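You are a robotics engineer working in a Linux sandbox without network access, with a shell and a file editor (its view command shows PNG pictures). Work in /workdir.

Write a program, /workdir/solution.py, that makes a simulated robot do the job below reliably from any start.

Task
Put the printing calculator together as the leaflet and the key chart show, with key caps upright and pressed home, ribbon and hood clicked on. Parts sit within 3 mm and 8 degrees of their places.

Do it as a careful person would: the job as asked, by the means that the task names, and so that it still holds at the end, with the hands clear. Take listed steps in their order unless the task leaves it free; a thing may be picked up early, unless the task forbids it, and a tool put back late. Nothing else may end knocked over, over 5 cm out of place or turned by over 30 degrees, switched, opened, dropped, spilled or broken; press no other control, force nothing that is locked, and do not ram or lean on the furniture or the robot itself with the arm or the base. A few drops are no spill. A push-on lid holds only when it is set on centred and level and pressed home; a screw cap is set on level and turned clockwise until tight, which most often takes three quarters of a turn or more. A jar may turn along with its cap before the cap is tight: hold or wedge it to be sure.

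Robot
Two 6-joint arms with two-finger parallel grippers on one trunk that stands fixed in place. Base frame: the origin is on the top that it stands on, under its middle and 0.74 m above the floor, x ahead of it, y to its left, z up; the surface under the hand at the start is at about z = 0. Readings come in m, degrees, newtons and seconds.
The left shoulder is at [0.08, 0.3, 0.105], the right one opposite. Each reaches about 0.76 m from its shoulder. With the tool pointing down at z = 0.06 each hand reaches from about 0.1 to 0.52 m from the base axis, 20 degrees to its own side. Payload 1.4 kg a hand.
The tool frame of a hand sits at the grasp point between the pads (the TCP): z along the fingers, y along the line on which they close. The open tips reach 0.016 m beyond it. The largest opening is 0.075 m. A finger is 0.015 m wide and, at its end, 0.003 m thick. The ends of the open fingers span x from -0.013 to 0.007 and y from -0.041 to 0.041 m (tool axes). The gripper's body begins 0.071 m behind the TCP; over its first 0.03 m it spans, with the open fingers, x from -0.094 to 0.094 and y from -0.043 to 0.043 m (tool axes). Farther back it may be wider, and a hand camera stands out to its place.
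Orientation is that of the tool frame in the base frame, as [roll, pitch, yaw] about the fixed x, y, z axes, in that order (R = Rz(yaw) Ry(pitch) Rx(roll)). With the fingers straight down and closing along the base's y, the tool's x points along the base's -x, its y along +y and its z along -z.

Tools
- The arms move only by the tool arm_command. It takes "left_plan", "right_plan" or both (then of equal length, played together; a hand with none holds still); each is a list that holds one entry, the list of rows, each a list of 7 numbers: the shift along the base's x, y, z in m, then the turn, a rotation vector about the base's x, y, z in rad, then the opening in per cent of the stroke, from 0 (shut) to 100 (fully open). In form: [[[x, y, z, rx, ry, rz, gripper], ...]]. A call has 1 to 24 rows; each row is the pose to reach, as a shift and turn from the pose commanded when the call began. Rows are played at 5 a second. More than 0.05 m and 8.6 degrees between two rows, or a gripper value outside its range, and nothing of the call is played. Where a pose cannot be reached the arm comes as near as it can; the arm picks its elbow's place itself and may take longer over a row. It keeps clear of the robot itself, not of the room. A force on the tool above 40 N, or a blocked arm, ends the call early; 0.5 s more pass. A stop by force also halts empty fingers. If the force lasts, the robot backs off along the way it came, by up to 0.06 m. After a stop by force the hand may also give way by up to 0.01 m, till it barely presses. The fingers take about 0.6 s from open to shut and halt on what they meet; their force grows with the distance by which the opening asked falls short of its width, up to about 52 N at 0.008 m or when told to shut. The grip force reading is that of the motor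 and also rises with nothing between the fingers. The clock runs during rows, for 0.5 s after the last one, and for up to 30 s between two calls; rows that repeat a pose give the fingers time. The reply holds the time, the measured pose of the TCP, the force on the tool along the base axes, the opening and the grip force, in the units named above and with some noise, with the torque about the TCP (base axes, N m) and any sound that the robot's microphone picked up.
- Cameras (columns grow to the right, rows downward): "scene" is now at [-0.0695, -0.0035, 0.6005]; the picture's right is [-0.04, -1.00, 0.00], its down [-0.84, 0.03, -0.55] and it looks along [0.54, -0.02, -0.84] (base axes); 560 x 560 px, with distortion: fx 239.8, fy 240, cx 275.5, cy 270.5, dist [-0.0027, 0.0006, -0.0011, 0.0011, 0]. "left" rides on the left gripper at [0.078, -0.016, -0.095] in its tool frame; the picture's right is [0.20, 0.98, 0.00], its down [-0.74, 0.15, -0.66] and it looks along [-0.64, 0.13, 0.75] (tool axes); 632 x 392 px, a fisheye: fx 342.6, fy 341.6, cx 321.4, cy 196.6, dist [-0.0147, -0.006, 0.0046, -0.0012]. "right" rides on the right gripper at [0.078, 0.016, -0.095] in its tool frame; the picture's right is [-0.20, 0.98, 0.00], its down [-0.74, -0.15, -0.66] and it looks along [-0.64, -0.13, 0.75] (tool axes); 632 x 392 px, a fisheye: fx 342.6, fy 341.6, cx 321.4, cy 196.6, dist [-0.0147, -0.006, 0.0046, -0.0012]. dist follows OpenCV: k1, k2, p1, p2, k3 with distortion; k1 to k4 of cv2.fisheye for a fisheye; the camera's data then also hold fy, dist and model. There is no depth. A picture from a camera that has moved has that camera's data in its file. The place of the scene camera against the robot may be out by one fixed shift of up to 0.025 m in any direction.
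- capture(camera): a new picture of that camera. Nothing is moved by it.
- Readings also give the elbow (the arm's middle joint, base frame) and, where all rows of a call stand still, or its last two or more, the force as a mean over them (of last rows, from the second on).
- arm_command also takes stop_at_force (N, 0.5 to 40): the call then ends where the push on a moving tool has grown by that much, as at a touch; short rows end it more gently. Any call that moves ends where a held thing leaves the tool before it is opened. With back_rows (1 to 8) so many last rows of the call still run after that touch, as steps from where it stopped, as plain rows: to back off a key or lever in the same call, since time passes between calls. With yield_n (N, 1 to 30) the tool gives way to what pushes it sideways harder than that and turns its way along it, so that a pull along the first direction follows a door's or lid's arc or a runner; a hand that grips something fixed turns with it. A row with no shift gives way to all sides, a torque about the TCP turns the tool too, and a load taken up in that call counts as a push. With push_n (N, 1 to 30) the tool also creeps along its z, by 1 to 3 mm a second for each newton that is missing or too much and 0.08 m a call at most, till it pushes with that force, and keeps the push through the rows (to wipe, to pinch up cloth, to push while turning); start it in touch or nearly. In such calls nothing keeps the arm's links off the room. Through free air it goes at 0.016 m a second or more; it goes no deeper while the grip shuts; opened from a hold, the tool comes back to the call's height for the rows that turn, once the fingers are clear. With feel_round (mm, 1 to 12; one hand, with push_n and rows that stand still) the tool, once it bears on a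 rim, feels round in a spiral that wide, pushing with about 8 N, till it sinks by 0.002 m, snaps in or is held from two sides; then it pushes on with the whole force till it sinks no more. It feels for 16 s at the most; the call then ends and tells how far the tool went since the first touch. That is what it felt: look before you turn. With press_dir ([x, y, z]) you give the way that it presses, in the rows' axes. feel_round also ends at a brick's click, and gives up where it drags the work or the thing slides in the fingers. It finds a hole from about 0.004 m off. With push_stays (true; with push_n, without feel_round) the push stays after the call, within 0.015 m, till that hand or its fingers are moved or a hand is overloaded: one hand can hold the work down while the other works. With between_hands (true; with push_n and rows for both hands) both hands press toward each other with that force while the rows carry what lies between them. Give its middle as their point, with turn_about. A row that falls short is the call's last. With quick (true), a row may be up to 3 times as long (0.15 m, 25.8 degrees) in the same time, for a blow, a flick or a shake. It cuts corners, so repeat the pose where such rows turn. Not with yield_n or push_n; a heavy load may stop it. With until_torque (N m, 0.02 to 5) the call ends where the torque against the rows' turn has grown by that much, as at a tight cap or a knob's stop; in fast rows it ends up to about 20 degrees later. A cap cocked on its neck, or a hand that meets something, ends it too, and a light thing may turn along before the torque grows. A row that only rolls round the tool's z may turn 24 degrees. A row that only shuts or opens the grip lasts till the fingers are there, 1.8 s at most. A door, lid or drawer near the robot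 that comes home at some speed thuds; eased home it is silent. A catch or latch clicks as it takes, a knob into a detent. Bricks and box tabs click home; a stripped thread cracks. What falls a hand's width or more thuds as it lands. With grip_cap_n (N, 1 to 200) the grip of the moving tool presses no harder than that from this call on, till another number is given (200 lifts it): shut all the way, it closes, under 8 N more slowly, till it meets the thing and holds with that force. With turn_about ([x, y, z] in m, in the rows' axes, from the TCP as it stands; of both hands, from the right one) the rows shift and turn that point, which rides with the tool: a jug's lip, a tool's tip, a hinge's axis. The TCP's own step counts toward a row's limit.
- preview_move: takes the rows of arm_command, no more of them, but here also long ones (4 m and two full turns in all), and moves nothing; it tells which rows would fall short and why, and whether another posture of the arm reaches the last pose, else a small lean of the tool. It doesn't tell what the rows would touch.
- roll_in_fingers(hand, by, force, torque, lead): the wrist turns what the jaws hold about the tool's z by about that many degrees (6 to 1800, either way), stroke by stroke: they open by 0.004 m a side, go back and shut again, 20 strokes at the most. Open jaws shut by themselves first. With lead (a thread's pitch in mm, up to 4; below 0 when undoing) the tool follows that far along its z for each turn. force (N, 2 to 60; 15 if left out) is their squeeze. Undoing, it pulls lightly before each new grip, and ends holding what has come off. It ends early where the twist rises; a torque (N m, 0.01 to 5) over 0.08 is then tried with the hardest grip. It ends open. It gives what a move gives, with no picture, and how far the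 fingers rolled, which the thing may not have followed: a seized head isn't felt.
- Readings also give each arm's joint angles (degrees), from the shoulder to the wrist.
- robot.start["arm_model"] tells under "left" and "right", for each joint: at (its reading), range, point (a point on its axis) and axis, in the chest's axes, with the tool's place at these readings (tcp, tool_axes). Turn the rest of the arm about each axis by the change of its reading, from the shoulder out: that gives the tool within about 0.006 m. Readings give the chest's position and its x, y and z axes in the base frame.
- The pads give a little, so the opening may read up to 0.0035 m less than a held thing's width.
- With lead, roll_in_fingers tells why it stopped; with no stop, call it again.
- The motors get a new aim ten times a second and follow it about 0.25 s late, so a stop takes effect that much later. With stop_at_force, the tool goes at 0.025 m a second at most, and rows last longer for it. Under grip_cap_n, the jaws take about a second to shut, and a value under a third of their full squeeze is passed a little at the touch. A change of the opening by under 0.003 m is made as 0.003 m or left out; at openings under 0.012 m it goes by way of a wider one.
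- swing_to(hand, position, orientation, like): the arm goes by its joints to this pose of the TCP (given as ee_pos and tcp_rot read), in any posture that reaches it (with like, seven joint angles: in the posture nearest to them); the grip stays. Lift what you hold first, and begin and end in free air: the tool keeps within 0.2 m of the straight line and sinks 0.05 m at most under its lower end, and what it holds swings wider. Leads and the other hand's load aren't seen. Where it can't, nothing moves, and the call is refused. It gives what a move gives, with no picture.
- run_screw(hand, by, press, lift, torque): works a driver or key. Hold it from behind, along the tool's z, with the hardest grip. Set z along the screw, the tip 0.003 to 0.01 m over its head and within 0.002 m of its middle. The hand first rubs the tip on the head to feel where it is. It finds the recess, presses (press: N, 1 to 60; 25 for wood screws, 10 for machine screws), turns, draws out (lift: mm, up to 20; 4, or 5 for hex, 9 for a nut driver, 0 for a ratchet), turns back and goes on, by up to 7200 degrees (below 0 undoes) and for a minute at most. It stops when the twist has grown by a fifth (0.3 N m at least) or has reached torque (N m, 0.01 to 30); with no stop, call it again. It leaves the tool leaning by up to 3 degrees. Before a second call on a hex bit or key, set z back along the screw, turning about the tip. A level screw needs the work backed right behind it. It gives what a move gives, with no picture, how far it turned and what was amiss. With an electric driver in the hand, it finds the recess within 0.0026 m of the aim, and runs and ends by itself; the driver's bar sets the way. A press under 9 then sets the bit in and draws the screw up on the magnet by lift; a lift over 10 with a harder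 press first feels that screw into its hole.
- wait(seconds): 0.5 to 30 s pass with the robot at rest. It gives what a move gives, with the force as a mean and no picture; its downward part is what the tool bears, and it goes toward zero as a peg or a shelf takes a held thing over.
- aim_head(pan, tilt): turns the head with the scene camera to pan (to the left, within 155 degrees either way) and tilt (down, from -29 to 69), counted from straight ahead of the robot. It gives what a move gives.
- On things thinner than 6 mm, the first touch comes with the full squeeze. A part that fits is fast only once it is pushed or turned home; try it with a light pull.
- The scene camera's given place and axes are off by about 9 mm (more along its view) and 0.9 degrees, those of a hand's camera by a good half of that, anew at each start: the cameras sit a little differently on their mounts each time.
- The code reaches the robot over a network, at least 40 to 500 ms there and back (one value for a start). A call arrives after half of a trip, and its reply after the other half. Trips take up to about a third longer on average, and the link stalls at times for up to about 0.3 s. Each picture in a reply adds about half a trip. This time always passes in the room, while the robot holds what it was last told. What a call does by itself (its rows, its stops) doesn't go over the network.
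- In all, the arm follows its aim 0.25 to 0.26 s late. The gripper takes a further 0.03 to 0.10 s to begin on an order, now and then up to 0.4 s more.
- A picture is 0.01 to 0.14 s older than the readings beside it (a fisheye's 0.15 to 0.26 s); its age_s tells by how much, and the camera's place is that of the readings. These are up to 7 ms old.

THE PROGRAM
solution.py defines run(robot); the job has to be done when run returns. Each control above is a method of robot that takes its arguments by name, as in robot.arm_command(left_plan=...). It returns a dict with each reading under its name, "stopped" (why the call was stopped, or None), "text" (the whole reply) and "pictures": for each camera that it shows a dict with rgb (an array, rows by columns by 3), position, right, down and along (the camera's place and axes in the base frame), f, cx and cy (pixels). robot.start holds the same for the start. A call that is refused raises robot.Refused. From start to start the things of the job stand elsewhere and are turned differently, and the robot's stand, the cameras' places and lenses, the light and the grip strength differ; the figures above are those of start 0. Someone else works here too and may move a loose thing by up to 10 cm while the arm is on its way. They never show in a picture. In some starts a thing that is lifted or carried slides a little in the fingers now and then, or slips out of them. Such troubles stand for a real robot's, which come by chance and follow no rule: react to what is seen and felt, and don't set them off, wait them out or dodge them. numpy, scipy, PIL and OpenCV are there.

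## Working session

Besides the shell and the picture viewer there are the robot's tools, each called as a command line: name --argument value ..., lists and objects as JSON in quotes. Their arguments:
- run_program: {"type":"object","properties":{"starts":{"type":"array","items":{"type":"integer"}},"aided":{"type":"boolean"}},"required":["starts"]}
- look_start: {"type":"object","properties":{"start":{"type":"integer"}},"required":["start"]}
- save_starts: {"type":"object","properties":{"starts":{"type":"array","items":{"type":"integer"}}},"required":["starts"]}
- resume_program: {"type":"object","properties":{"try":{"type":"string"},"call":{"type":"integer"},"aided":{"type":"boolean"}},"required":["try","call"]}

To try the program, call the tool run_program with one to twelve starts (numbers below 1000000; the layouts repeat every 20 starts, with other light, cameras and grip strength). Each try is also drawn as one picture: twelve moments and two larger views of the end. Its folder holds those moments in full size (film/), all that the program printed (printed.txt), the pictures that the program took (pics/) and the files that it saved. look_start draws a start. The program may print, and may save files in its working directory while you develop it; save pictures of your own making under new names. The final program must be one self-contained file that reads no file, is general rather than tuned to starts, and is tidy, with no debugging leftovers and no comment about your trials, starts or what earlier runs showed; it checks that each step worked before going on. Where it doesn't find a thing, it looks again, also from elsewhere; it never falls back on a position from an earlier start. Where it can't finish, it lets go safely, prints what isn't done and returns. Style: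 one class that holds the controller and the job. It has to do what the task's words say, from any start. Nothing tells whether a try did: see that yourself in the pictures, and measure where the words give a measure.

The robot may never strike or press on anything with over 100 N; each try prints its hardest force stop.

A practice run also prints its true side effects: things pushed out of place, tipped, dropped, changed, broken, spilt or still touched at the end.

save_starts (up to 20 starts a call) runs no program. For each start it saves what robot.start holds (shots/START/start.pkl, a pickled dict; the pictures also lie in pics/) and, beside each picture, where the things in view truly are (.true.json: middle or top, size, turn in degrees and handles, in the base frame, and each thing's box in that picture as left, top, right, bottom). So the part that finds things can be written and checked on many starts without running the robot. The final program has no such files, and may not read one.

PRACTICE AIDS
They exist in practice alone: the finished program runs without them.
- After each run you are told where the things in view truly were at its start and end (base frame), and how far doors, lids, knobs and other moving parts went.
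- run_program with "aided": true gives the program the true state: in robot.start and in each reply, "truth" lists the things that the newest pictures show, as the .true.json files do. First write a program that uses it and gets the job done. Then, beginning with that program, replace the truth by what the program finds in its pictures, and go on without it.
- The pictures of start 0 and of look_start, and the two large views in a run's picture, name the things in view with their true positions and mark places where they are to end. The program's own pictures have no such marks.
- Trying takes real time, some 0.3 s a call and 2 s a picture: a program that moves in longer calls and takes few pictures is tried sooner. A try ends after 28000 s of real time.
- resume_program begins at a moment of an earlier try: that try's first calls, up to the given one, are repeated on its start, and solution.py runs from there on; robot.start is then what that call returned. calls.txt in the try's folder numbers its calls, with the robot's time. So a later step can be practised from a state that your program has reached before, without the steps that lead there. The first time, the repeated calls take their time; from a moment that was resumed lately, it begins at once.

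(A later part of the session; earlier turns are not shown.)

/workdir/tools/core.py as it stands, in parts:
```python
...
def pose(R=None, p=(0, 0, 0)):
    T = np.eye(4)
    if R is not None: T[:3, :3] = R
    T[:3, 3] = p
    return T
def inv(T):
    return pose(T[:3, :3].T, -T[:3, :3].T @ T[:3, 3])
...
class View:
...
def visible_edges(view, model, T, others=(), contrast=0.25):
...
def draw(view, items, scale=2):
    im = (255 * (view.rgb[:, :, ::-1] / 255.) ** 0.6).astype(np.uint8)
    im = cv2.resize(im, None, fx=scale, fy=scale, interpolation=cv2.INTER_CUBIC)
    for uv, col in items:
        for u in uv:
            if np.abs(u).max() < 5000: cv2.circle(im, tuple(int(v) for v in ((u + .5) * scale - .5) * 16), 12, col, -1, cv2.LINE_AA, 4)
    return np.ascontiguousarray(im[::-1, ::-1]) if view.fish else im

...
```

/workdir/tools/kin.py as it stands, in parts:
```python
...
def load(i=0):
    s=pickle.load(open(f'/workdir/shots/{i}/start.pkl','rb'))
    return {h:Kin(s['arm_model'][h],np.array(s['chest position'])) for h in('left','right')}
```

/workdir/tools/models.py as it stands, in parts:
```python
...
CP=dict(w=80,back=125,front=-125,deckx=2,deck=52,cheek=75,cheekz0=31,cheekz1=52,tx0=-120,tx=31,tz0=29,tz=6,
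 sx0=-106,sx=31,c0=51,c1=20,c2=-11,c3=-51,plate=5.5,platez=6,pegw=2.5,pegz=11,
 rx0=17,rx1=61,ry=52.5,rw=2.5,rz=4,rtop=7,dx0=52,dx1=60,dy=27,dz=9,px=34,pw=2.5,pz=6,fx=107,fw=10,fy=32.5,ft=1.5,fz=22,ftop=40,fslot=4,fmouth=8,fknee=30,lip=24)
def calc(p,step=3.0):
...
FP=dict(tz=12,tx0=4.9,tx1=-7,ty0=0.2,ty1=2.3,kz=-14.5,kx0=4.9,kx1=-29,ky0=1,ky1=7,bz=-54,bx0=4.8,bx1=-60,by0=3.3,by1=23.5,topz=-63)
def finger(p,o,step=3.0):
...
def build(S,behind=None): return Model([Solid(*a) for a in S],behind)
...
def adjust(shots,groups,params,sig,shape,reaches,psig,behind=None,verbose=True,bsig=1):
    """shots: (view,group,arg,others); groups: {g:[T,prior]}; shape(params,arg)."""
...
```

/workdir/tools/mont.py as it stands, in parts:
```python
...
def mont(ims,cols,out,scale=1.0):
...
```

View /workdir/scratch/z.png

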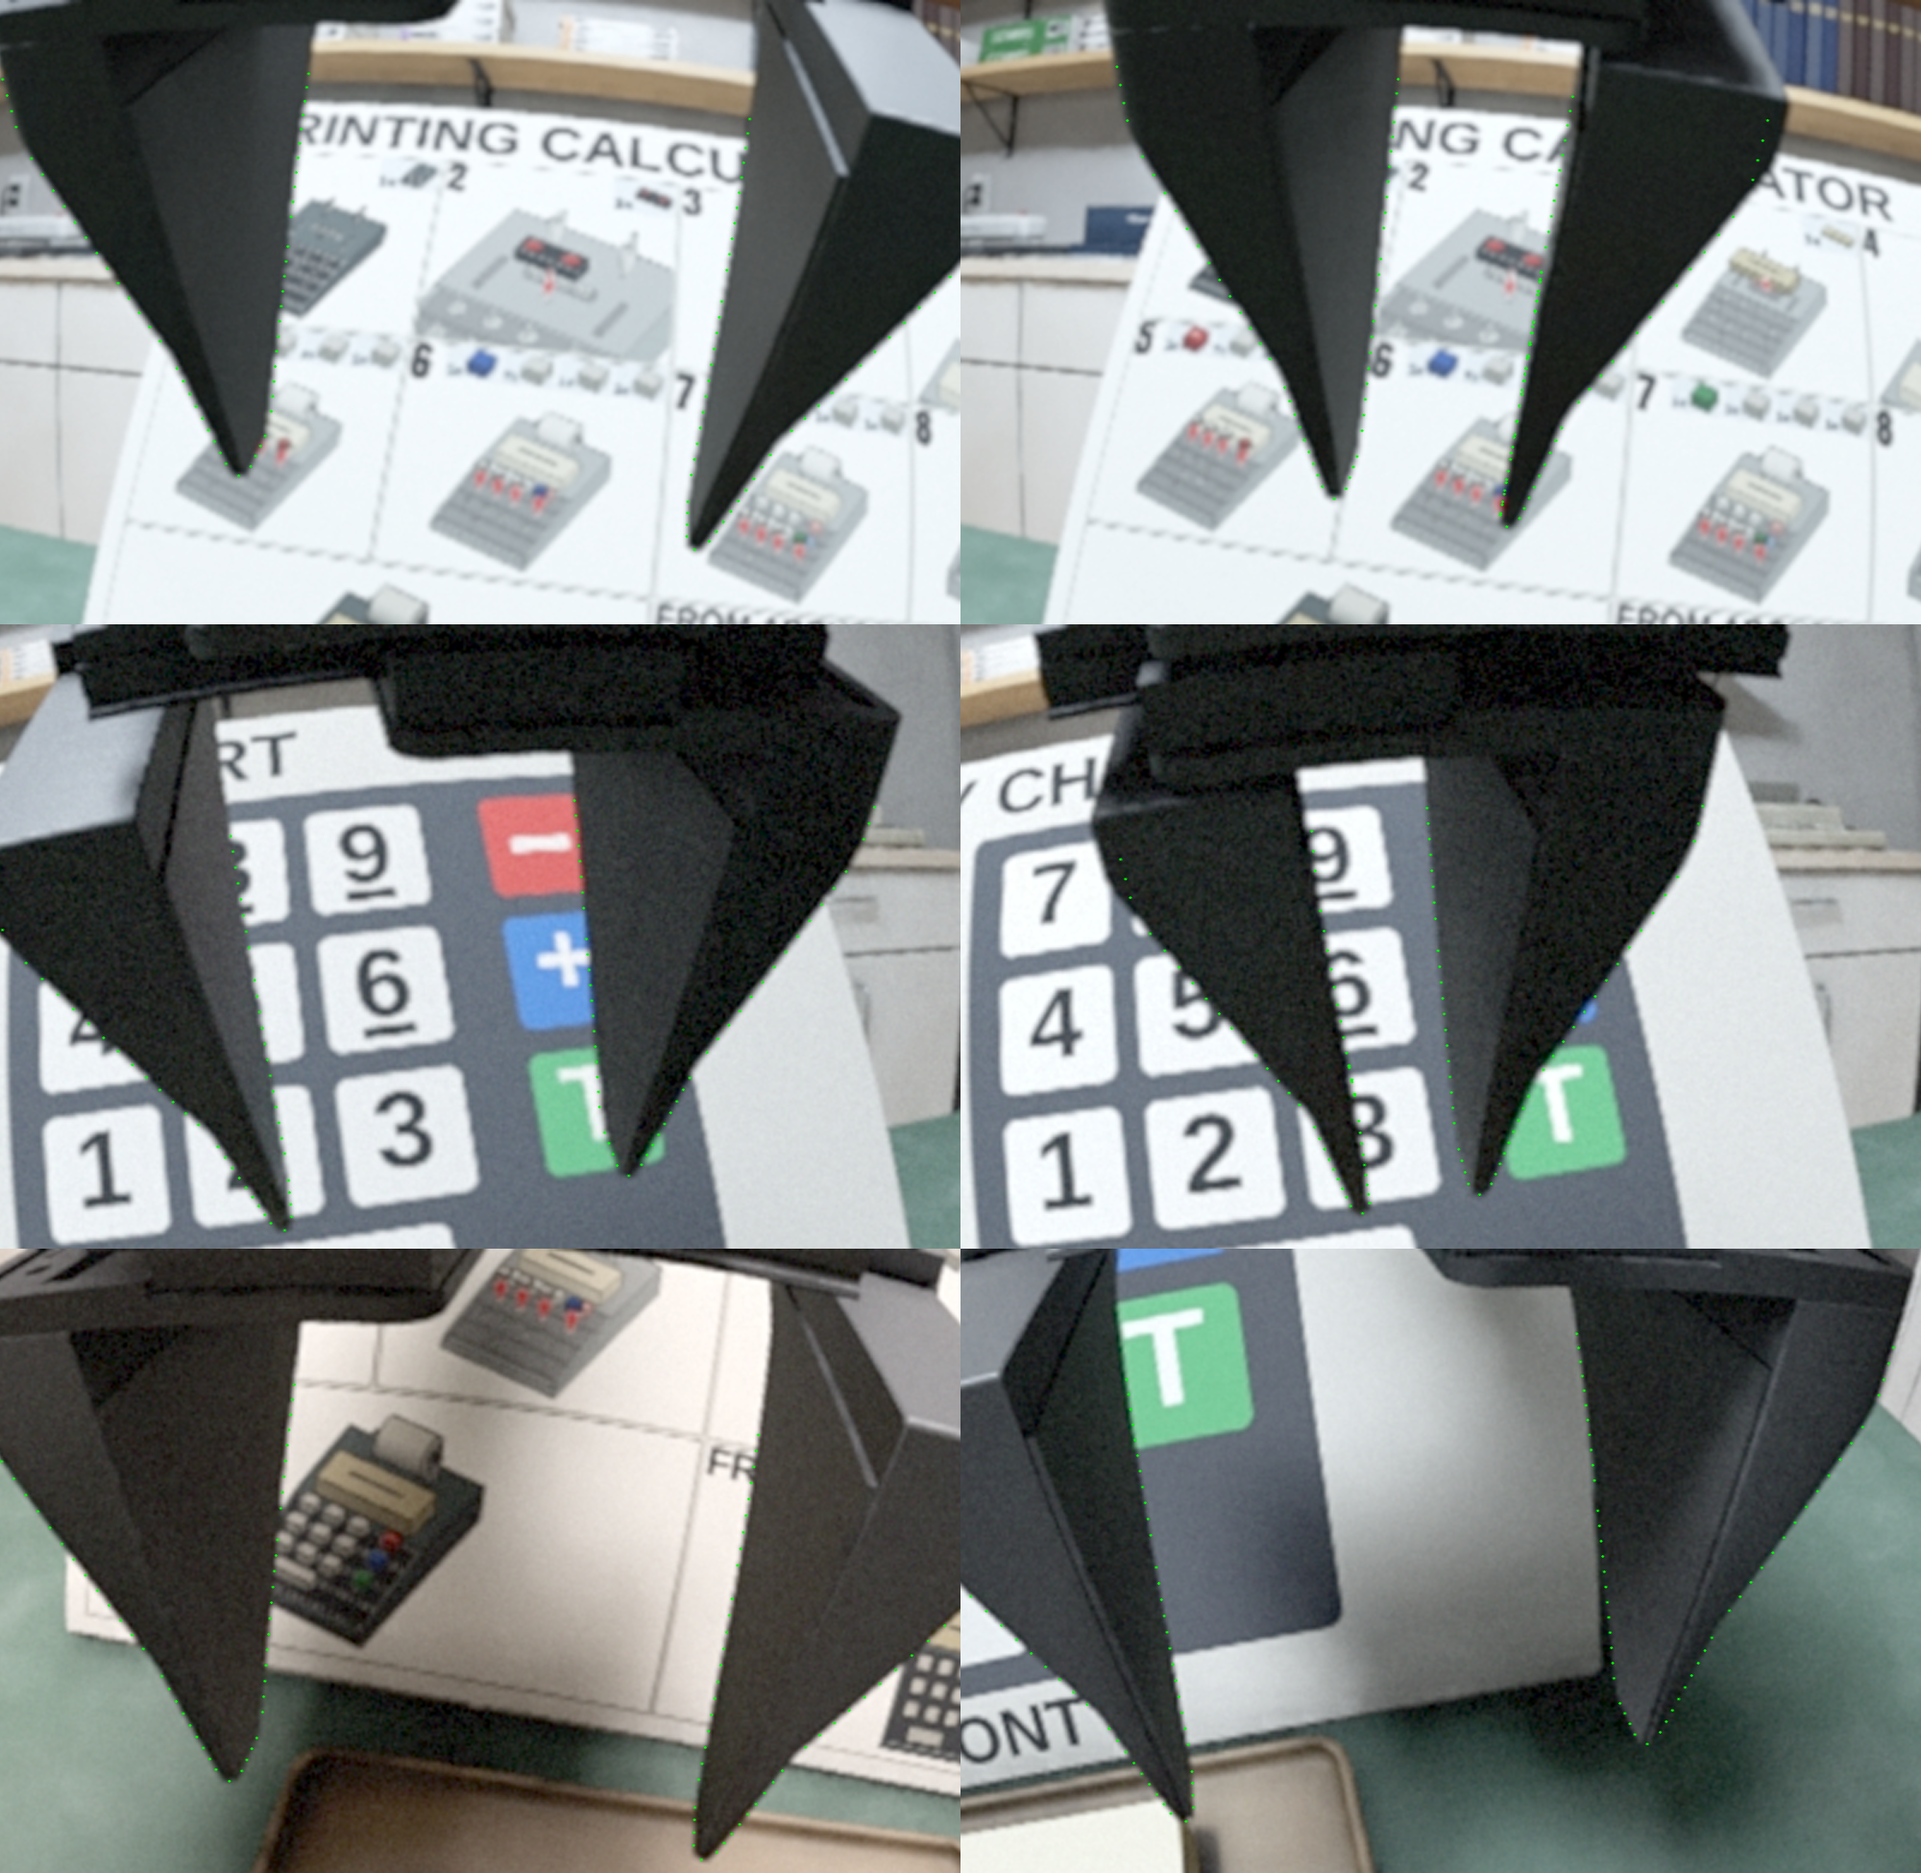

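```bash
cd /workdir; python3 - <<'EOF'
s=open('tools/models.py').read()
import re
s=re.sub(r"FP=dict\(.*\)","FP=dict(tz=13.1,tx0=6.8,tx1=-5.55,ty0=-0.06,ty1=2.65,kz=-13.75,kx0=6.7,kx1=-28.8,ky0=0.8,ky1=7.46,bz=-50.8,bx0=6.5,bx1=-62.8,by0=3.44,by1=23.1,topz=-62)",s)
open('tools/models.py','w').write(s)
EOF
cat > scratch/c1.py <<'EOF'
import sys; sys.path.insert(0,'tools')
from models import *; from mont import mont
np.set_printoptions(suppress=True,linewidth=160,precision=2)
L=pickle.load(open('runs/005_start0/log.pkl','rb'))['pics']
_,HE=pickle.load(open('scratch/FP.pkl','rb')); C=pickle.load(open('scratch/C0.pkl','rb'))
W=pose(None,(350,0,0))
shots=[];groups={}
def others(k):
    h=L[k][1]; return ((build(finger(FP,L[k][3][h+'_opening']*1000)),HE[(0,h)][0]),)
for k,(R,p) in C.items():
    T=inv(pose(R,p*1000))@W; groups[k]=[T,T]; shots.append((View(L[k][2]),k,0,others(k)))
sig={k:3 for k in CP}; 
for k in('sx0','c1','tz0','sx'): sig[k]=.001
CP['sx']=30.7
P,st=adjust(shots,groups,CP,sig,lambda p,a:calc(p),(6,5,4,4,3,3),(3,3,3,.02,.02,.02),bsig=.01)
print(np.array(st))
pickle.dump((P,groups),open('scratch/CP1.pkl','wb'))
ims=[]
m=build(calc(P))
for v,g,o,oth in [shots[j] for j in (0,2,3,4)]:
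    T=groups[g][0]; i,uv,n,w=visible_edges(v,m,T,oth)
    ims.append(draw(v,[(uv,(0,255,0))],2)[:,:1000] if g in(16,20) else draw(v,[(uv,(0,255,0))],2)[:,150:1150])
mont(ims,2,'scratch/z.png')
EOF
time python3 scratch/c1.py
```

```text
reach 6 inl 0.709 bias 0.003
reach 5 inl 0.74 bias 0.003
reach 4 inl 0.74 bias 0.003
reach 4 inl 0.737 bias 0.003
reach 3 inl 0.735 bias 0.003
reach 3 inl 0.733 bias 0.003
w=80.74(0.10) back=125.20(0.53) front=-125.61(0.16) deckx=2.36(0.11) deck=52.12(0.24) cheek=75.40(0.09) cheekz0=27.92(0.19) cheekz1=50.67(0.23) tx0=-121.08(0.08) tx=30.40(0.04) tz0=29.00(0.00) tz=6.03(0.05) sx0=-106.00(0.00) sx=30.70(0.00) c0=51.08(0.07) c1=20.00(0.00) c2=-10.25(0.06) c3=-49.74(0.09) plate=5.45(0.02) platez=5.87(0.07) pegw=2.50(3.00) pegz=11.00(3.00) rx0=15.16(0.19) rx1=58.39(0.46) ry=52.93(0.08) rw=2.45(0.07) rz=5.56(0.24) rtop=7.56(0.24) dx0=49.35(0.19) dx1=57.82(0.48) dy=29.57(0.14) dz=8.40(0.14) px=33.03(0.23) pw=2.73(0.12) pz=6.26(0.31) fx=107.53(0.52) fw=7.98(0.48) fy=32.58(0.19) ft=1.83(0.17) fz=23.36(1.03) ftop=37.64(0.56) fslot=1.99(0.97) fmouth=6.21(1.35) fknee=31.00(2.10) lip=23.44(0.23)
[0.65 0.77 0.71 0.68 0.69 0.72 0.83 0.8 ]
real	0m2.542s
user	0m3.306s
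sys	0m0.124s
```

View /workdir/scratch/z.png

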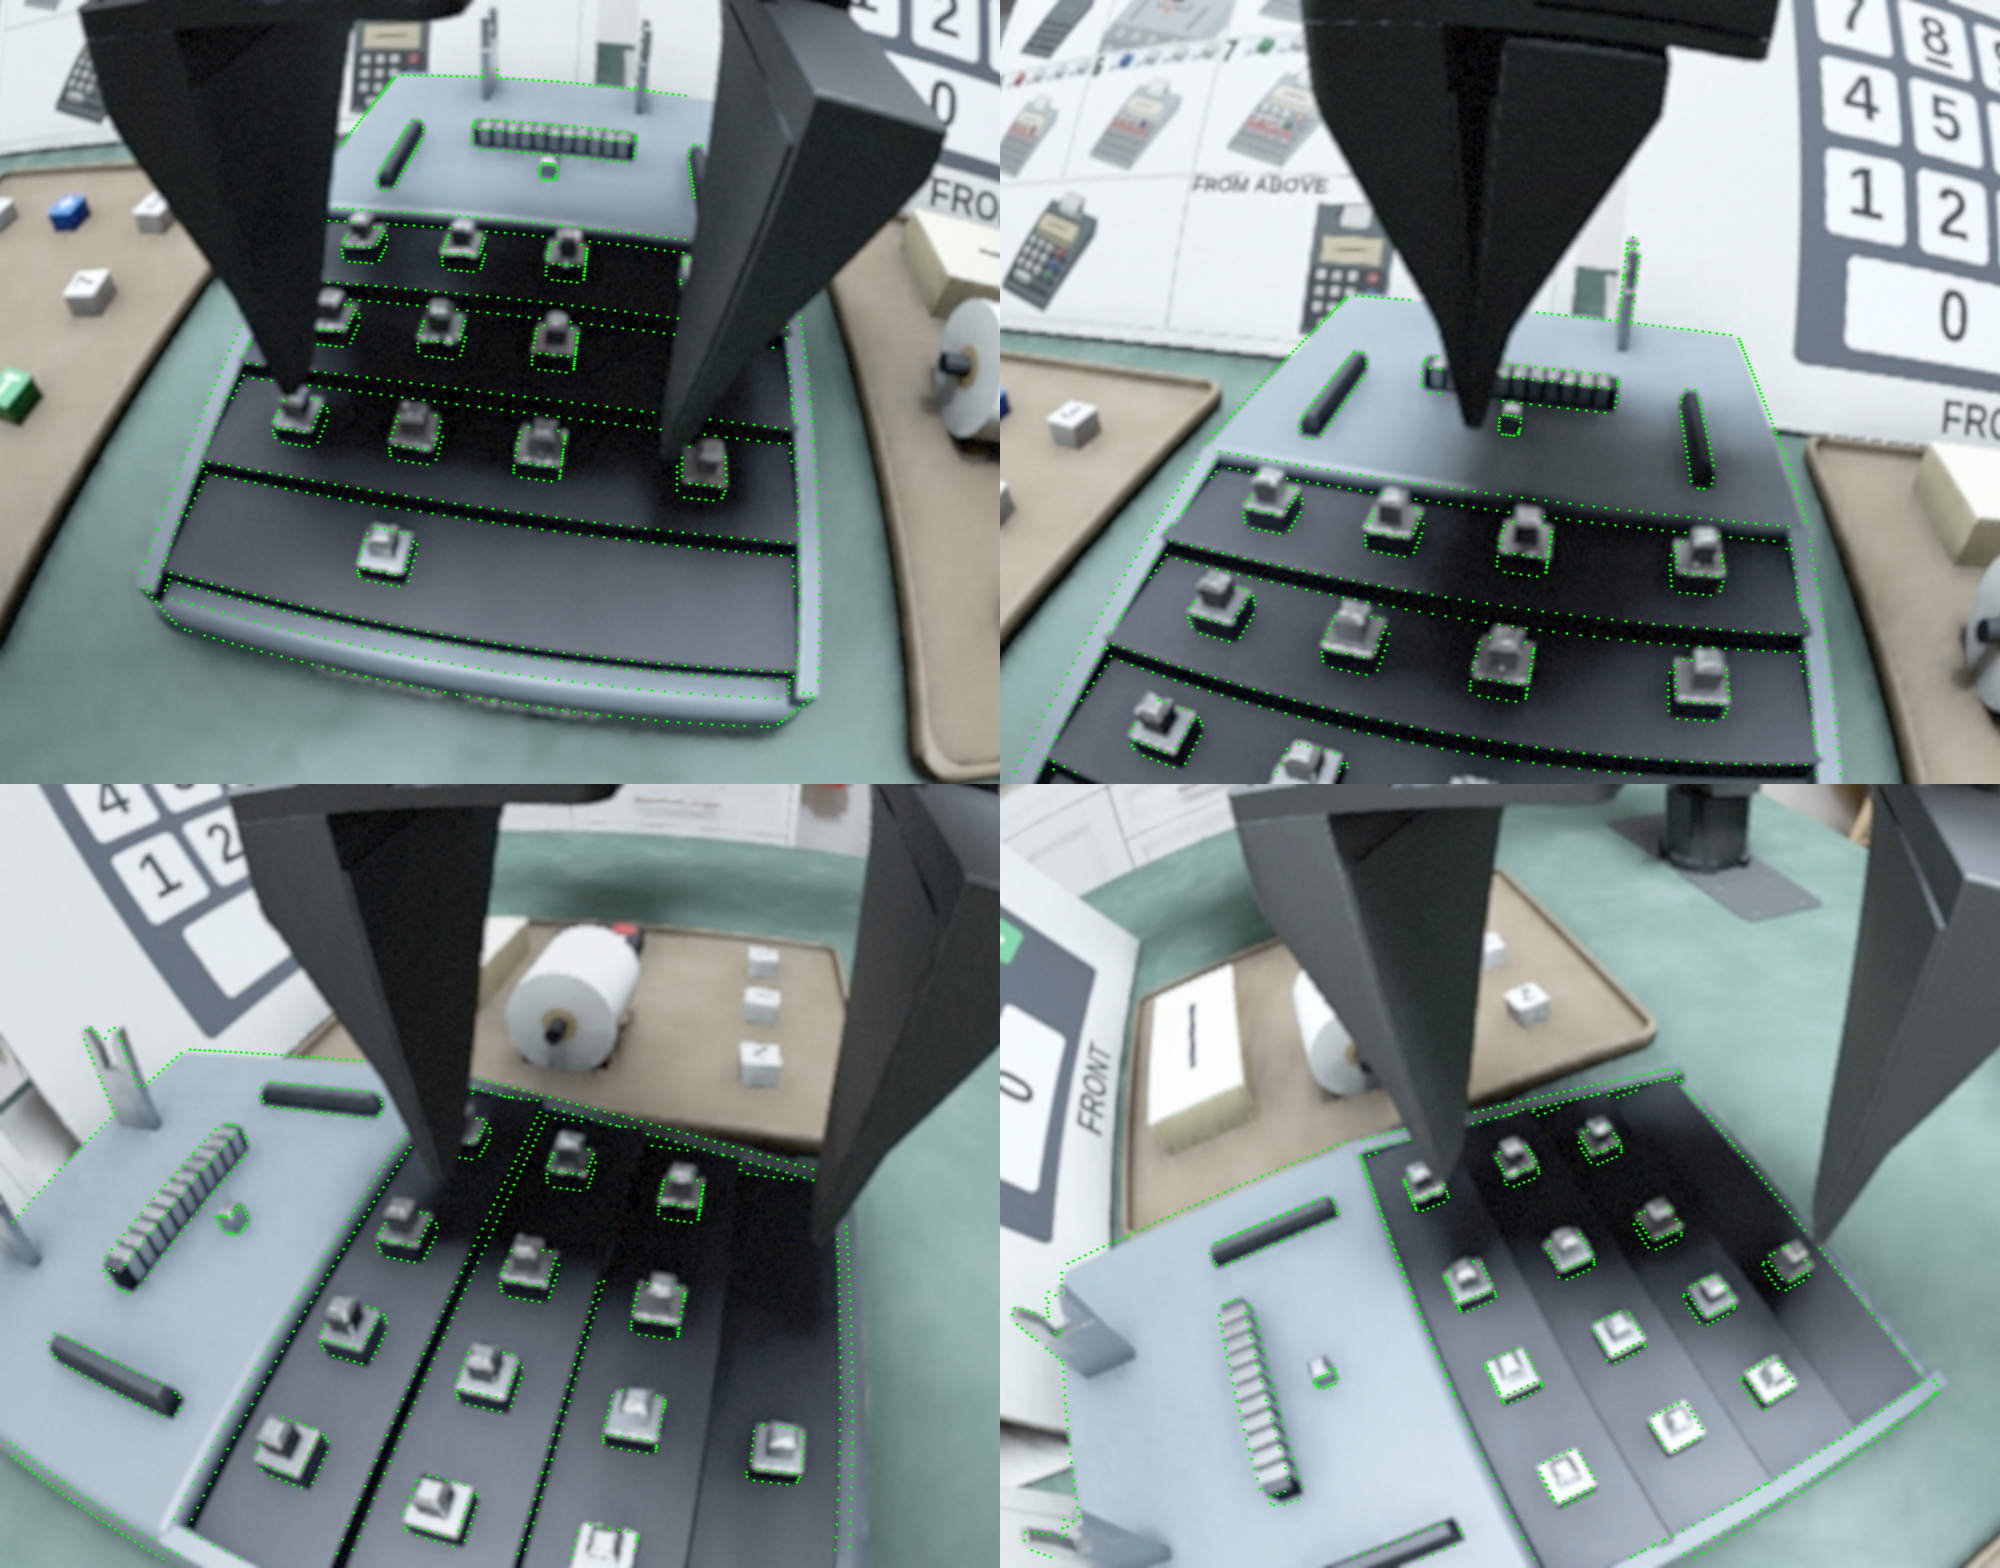

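```bash
cd /workdir && ls -la . tools scratch runs && cat tools/core.py
```

```text
.:
total 40
drwxr-xr-x  9 agent agent 4096 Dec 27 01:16 .
drwxr-xr-x 22 root  root  4096 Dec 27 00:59 ..
drwxr-xr-x  2 agent agent 4096 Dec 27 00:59 pics
drwxr-xr-x  7 agent agent 4096 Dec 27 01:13 runs
drwxr-xr-x  2 agent agent 4096 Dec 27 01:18 scratch
drwxr-xr-x 22 agent agent 4096 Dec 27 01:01 shots
-rw-r--r--  1 agent agent 2808 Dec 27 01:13 solution.py
drwxr-xr-x  2 agent agent 4096 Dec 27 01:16 src
drwxr-xr-x  3 agent agent 4096 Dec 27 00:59 start0
drwxr-xr-x  2 agent agent 4096 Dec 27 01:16 tools

runs:
total 28
drwxr-xr-x 7 agent agent 4096 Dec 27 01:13 .
drwxr-xr-x 9 agent agent 4096 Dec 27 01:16 ..
drwxr-xr-x 3 agent agent 4096 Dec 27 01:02 002_start7
drwxr-xr-x 4 agent agent 4096 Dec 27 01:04 003_start0
drwxr-xr-x 4 agent agent 4096 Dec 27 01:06 004_start0
drwxr-xr-x 4 agent agent 4096 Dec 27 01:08 005_start0
drwxr-xr-x 4 agent agent 4096 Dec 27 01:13 006_start0

scratch:
total 38572
drwxr-xr-x 2 agent agent    4096 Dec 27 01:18 .
drwxr-xr-x 9 agent agent    4096 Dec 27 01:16 ..
-rw-r--r-- 1 agent agent    1452 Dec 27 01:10 C0.pkl
-rw-r--r-- 1 agent agent    3882 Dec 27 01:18 CP1.pkl
-rw-r--r-- 1 agent agent   13745 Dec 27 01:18 FP.pkl
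-rw-r--r-- 1 agent agent 2970982 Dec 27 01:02 all0.png
-rw-r--r-- 1 agent agent 2922500 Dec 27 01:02 all1.png
-rw-r--r-- 1 agent agent    4018 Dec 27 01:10 ba0.py
-rw-r--r-- 1 agent agent    1068 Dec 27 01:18 c1.py
-rw-r--r-- 1 agent agent     836 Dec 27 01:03 e1.py
-rw-r--r-- 1 agent agent    1719 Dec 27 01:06 e2.py
-rw-r--r-- 1 agent agent     702 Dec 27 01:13 e3.py
-rw-r--r-- 1 agent agent    1222 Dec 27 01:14 f0.py
-rw-r--r-- 1 agent agent     652 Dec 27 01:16 f1.py
-rw-r--r-- 1 agent agent    1366 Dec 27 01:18 f2.py
-rw-r--r-- 1 agent agent     735 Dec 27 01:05 k1.py
-rw-r--r-- 1 agent agent     424 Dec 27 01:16 m0.py
-rw-r--r-- 1 agent agent 4253116 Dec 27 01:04 m1.png
-rw-r--r-- 1 agent agent     830 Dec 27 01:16 m1.py
-rw-r--r-- 1 agent agent 4205784 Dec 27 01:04 m2.png
-rw-r--r-- 1 agent agent     911 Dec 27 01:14 rect.py
-rw-r--r-- 1 agent agent 1412341 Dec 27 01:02 s0.png
-rw-r--r-- 1 agent agent 4194919 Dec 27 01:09 v0.png
-rw-r--r-- 1 agent agent 4309749 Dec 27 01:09 v1.png
-rw-r--r-- 1 agent agent     410 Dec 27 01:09 v1.py
-rw-r--r-- 1 agent agent 4818358 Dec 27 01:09 v2.png
-rw-r--r-- 1 agent agent 4981071 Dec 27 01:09 v3.png
-rw-r--r-- 1 agent agent  406641 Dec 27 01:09 v4.png
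-rw-r--r-- 1 agent agent 3775654 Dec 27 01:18 z.png
-rw-r--r-- 1 agent agent 1130310 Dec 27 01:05 z1.png
-rw-r--r-- 1 agent agent     549 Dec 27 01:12 zf.py

tools:
total 48
drwxr-xr-x 2 agent agent 4096 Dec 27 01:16 .
drwxr-xr-x 9 agent agent 4096 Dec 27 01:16 ..
-rw-r--r-- 1 agent agent 9788 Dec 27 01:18 core.py
-rw-r--r-- 1 agent agent 1534 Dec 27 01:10 geo.py
-rw-r--r-- 1 agent agent 1555 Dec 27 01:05 kin.py
-rw-r--r-- 1 agent agent 4923 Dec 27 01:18 models.py
-rw-r--r-- 1 agent agent  878 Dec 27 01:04 mont.py
-rw-r--r-- 1 agent agent 2106 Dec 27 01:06 xlib.py
-rw-r--r-- 1 agent agent  573 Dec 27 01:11 zoom.py
import numpy as np, cv2, pickle
from scipy.spatial import ConvexHull
from scipy.spatial.transform import Rotation

def pose(R=None, p=(0, 0, 0)):
    T = np.eye(4)
    if R is not None: T[:3, :3] = R
    T[:3, 3] = p
    return T
def inv(T):
    return pose(T[:3, :3].T, -T[:3, :3].T @ T[:3, 3])
def apply(T, P):
    return np.asarray(P, float) @ T[:3, :3].T + T[:3, 3]
def rotm(v): return Rotation.from_rotvec(v).as_matrix()
def rotv(R): return Rotation.from_matrix(R[:3, :3]).as_rotvec()
def twist(x): return pose(rotm(x[3:]), x[:3])
def untwist(T): return np.r_[T[:3, 3], rotv(T)]
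def unit(v): return v / (np.linalg.norm(v, axis=-1, keepdims=True) + 1e-12)

class View:
    def __init__(s, pic):
        s.rgb = pic['rgb']
        s.image = cv2.GaussianBlur(pic['rgb'].astype(np.float32), (0, 0), 0.6)
        s.f = np.array([pic['f'], pic.get('fy', pic['f'])]); s.c = np.array([pic['cx'], pic['cy']])
        s.k = np.array(pic['dist']); s.fish = pic['model'] == 'fisheye'
        s.read = pose(Rotation.from_matrix(np.array([pic['right'], pic['down'], pic['along']]).T).as_matrix(), np.array(pic['position']) * 1000)
    def project(s, Q):
        r = np.hypot(Q[..., 0], Q[..., 1]) + 1e-9
        if s.fish:
            t = np.arctan2(r, Q[..., 2]); t2 = t * t; k = s.k
            d = t * (1 + t2 * (k[0] + t2 * (k[1] + t2 * (k[2] + t2 * k[3]))))
        else:
            t = r / np.maximum(Q[..., 2], 1e-3); d = t * (1 + t * t * (s.k[0] + t * t * s.k[1]))
        return Q[..., :2] * (d / r)[..., None] * s.f + s.c
    def rays(s, uv):
        m = (np.asarray(uv, float) - s.c) / s.f; d = np.linalg.norm(m, axis=-1) + 1e-9; t = d; k = s.k
        for _ in range(4):
            t2 = t * t
            t = d / (1 + t2 * (k[0] + t2 * (k[1] + (t2 * (k[2] + t2 * k[3]) if s.fish else 0))))
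        if not s.fish: t = np.arctan(t)
        return np.concatenate([m * (np.sin(t) / d)[..., None], np.cos(t)[..., None]], -1)
    def sample(s, uv):
        uv = uv.astype(np.float32)
        return cv2.remap(s.image, uv[..., 0], uv[..., 1], cv2.INTER_CUBIC, borderMode=cv2.BORDER_REPLICATE)
    def inside(s, uv, m=4):
        h, w = s.rgb.shape[:2]
        return (uv[..., 0] > m) & (uv[..., 0] < w - 1 - m) & (uv[..., 1] > m) & (uv[..., 1] < h - 1 - m)

class Solid:
    def __init__(s, points, colour, side=0.45, step=3.0):
        s.v = np.array(points, float); hull = ConvexHull(s.v)
        s.planes, face = np.unique(np.round(hull.equations, 4) + 0.0, axis=0, return_inverse=True)
        s.centre = s.v.mean(0); s.radius = np.linalg.norm(s.v - s.centre, axis=1).max()
        s.tones = np.outer(side + (1 - side) * np.clip(s.planes[:, 2], 0, 1), colour)
        s.idx = []
        for i, (tri, nb) in enumerate(zip(hull.simplices, hull.neighbors)):
            for k in range(3):
                if nb[k] > i and face[nb[k]] != face[i] and step:
                    a, b = np.delete(tri, k); n = int(round(np.linalg.norm(s.v[a] - s.v[b]) / step))
                    s.idx += [(a, b, (j + 1) / (n + 1)) for j in range(n)]
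    def points(s, v=None):
        v = s.v if v is None else v
        if not s.idx: return np.zeros((0, 3)), np.zeros((0, 3))
        a, b, f = np.array(s.idx).T; a = v[a.astype(int)]; b = v[b.astype(int)]
        return a + (b - a) * f[:, None], unit(b - a)

class Model:
    def __init__(s, solids, behind=None):
        s.solids = solids; s.behind = behind
        s.P, s.T = (np.vstack(a) for a in zip(*(o.points() for o in solids)))

def cast(scene, D):
    """scene: list of (model, camera-from-model)."""
    depth = np.full(len(D), np.inf); tone = np.full((len(D), 3), np.nan); who = np.full(len(D), -1)
    for g, (model, T) in enumerate(scene):
        o = inv(T)[:3, 3]; E = D @ T[:3, :3]
        for s in model.solids:
            c = s.centre - o
            i = np.flatnonzero(c @ c - (E @ c) ** 2 < s.radius ** 2)
            if not len(i): continue
            den = E[i] @ s.planes[:, :3].T + 1e-12
            t = -(s.planes[:, :3] @ o + s.planes[:, 3]) / den
            enter = np.where(den < 0, t, -np.inf); face = enter.argmax(1); enter = enter.max(1)
            ok = (enter < np.where(den > 0, t, np.inf).min(1)) & (enter < depth[i]) & (enter > 0)
            depth[i[ok]] = enter[ok]; tone[i[ok]] = s.tones[face[ok]]; who[i[ok]] = g
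    return depth, tone, who

def visible_edges(view, model, T, others=(), contrast=0.25):
    Q = apply(T, model.P); uv = view.project(Q)
    i = np.flatnonzero(view.inside(uv) & (Q[:, 2] > 10))
    scene = [(model, T), *others]
    dist = np.linalg.norm(Q[i], axis=1)
    keep = cast(scene, Q[i] / dist[:, None])[0] > dist - 0.7
    i, dist = i[keep], dist[keep]
    t = view.project(Q[i] + model.T[i] @ T[:3, :3].T * 0.1) - uv[i]
    stretch = np.linalg.norm(t, axis=1) / 0.1 * dist / view.f[0]
    n = unit(t)[:, ::-1] * [1, -1]
    off = np.array([-2.4, -0.4, 0.4, 2.4])
    depth, tone, who = cast(scene, view.rays(uv[i][:, None] + n[:, None] * off[:, None]).reshape(-1, 3))
    depth, tone, who = depth.reshape(-1, 4), tone.reshape(-1, 4, 3), who.reshape(-1, 4)
    if model.behind is not None: tone[who < 0] = model.behind
    free = np.isnan(tone[:, 1:3, 0]).any(1)
    z = np.nan_to_num(tone, nan=-100)
    d = z[:, 2] - z[:, 1]; size = np.linalg.norm(d, axis=1)
    clean = np.linalg.norm(z[:, 0] - z[:, 1], axis=1) + np.linalg.norm(z[:, 3] - z[:, 2], axis=1) < 0.6 * size
    strong = free | (size > contrast * np.linalg.norm(z[:, 2] + z[:, 1], axis=1) / 2)
    ok = clean & strong & (size > 1) & (stretch > 0.3) & ~((who > 0) & (depth < dist[:, None] - 1)).any(1)
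    return i[ok], uv[i][ok], n[ok], np.where(free[:, None], 0, unit(d))[ok]

def edge_response(view, uv, n, want, reach):
    s = np.arange(-reach - 1.5, reach + 1.6, 0.5)
    line = uv[:, None] + n[:, None] * s[:, None]; t = n[:, None, ::-1] * [1, -1]
    prof = (view.sample(line - t * 1.2) + view.sample(line) + view.sample(line + t * 1.2)) / 3
    g = prof[:, 4:] - prof[:, :-4]
    level = (prof[:, 4:] + prof[:, :-4]).mean(2) / 2 + 14
    r = np.where(want.any(1)[:, None], (g * want[:, None]).sum(2), np.linalg.norm(g, axis=2)) / 1.732
    return s[2:-2], r, level, g.mean(2)

def edge_peaks(view, uv, n, want, reach, floor=0.13):
    s, r, level, g = edge_response(view, uv, n, want, reach)
    a, b, c = r[:, :-2], r[:, 1:-1], r[:, 2:]
    q = b / level[:, 1:-1]
    q = np.where((b > a) & (b >= c) & (q > floor), q, 0)
    at = s[1:-1] + 0.25 * (a - c) / np.minimum(a - 2 * b + c, -1e-6)
    k = np.argsort(-q, axis=1)[:, :3]
    return np.take_along_axis(at, k, 1), np.take_along_axis(q, k, 1), np.sign(np.take_along_axis(g[:, 1:-1], k, 1))

def jacobian(view, T, P, n):
    base = view.project(apply(T, P)); J = []
    for e in np.diag([.01] * 3 + [1e-4] * 3):
        J.append(((view.project(apply(T @ twist(e), P)) - base) * n).sum(1) / e.max())
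    return base, np.array(J).T

def fit(view, model, T, others=(), sigma=(20, 20, 20, .1, .1, .1), reaches=(8, 3), prior=None):
    prior = T if prior is None else prior; W = np.diag(1 / np.array(sigma, float) ** 2)
    for reach in reaches:
        i, uv, n, want = visible_edges(view, model, T, others)
        if len(i) < 6: return T, 0, None
        at, q, pol = edge_peaks(view, uv, n, want, reach)
        for scale in np.geomspace(reach * 0.7, 0.7, 7):
            now, J = jacobian(view, T, model.P[i], n)
            e = at - ((now - uv) * n).sum(1)[:, None]
            w = np.minimum(q, 0.5) * 2 / (1 + (e / scale) ** 2) ** 2
            k = w.argmax(1)[:, None]; e, w = np.take_along_axis(e, k, 1)[:, 0], np.take_along_axis(w, k, 1)[:, 0]
            H = J.T @ (J * w[:, None]) + W
            T = T @ twist(np.linalg.solve(H, J.T @ (w * e) - W @ untwist(inv(prior) @ T)))
    good = (np.abs(e) < 1) & (w > 0)
    return T, good.mean(), dict(i=i, uv=uv + n * np.take_along_axis(at, k, 1), n=n, w=w, e=e, q=np.take_along_axis(q, k, 1)[:, 0], pol=np.take_along_axis(pol, k, 1)[:, 0], H=H)

def grid(*axes):
    return np.stack(np.meshgrid(*axes, indexing='ij'), -1).reshape(-1, len(axes)).astype(float)

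def search(view, model, T, moves, others=(), count=3, blur=2.0):
    """Of the moves (twists in the camera frame), those that bring the model's edges onto the picture's."""
    i, uv, n, want = visible_edges(view, model, T, others)
    grey = np.log(cv2.GaussianBlur(view.image.mean(2), (0, 0), blur) + 14)
    gx, gy = (cv2.Sobel(grey, cv2.CV_32F, *d) / 8 for d in ((1, 0), (0, 1)))
    k = np.arange(0, len(i), max(1, len(i) // 200)); Q = apply(T, model.P[i[k]]); n = n[k]; sign = np.sign(want[k].sum(1))
    u = view.project(Q @ rotm(moves[:, 3:]).transpose(0, 2, 1) + moves[:, None, :3]).astype(np.float32)
    g = sum(cv2.remap(d, u[..., 0], u[..., 1], cv2.INTER_LINEAR) * n[:, j] for j, d in enumerate((gx, gy)))
    score = np.clip(np.where(sign == 0, np.abs(g) * 0.5, g * sign), -0.1 / blur, 0.2 / blur).mean(1)
    out = []
    for _ in range(count):
        b = score.argmax(); out.append(twist(moves[b]) @ T)
        score[np.abs(u[:, ::10] - u[b, ::10]).mean((1, 2)) < 5] = -9
    return out

def block(x, y, z):
    return [(a, b, c) for a in x for b in y for c in z]

def draw(view, items, scale=2):
    im = (255 * (view.rgb[:, :, ::-1] / 255.) ** 0.6).astype(np.uint8)
    im = cv2.resize(im, None, fx=scale, fy=scale, interpolation=cv2.INTER_CUBIC)
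    for uv, col in items:
        for u in uv:
            if np.abs(u).max() < 5000: cv2.circle(im, tuple(int(v) for v in ((u + .5) * scale - .5) * 16), 12, col, -1, cv2.LINE_AA, 4)
    return np.ascontiguousarray(im[::-1, ::-1]) if view.fish else im

def mount(hand):
    s = 1 if hand == 'left' else -1
    R = np.array([[.2029 * s, .9792, 0], [-.7384, .153 * s, -.6568], [-.6431, .1333 * s, .7541]]).T
    return pose(Rotation.from_matrix(R).as_matrix(), (78, -16.2 * s, -95.2))
```

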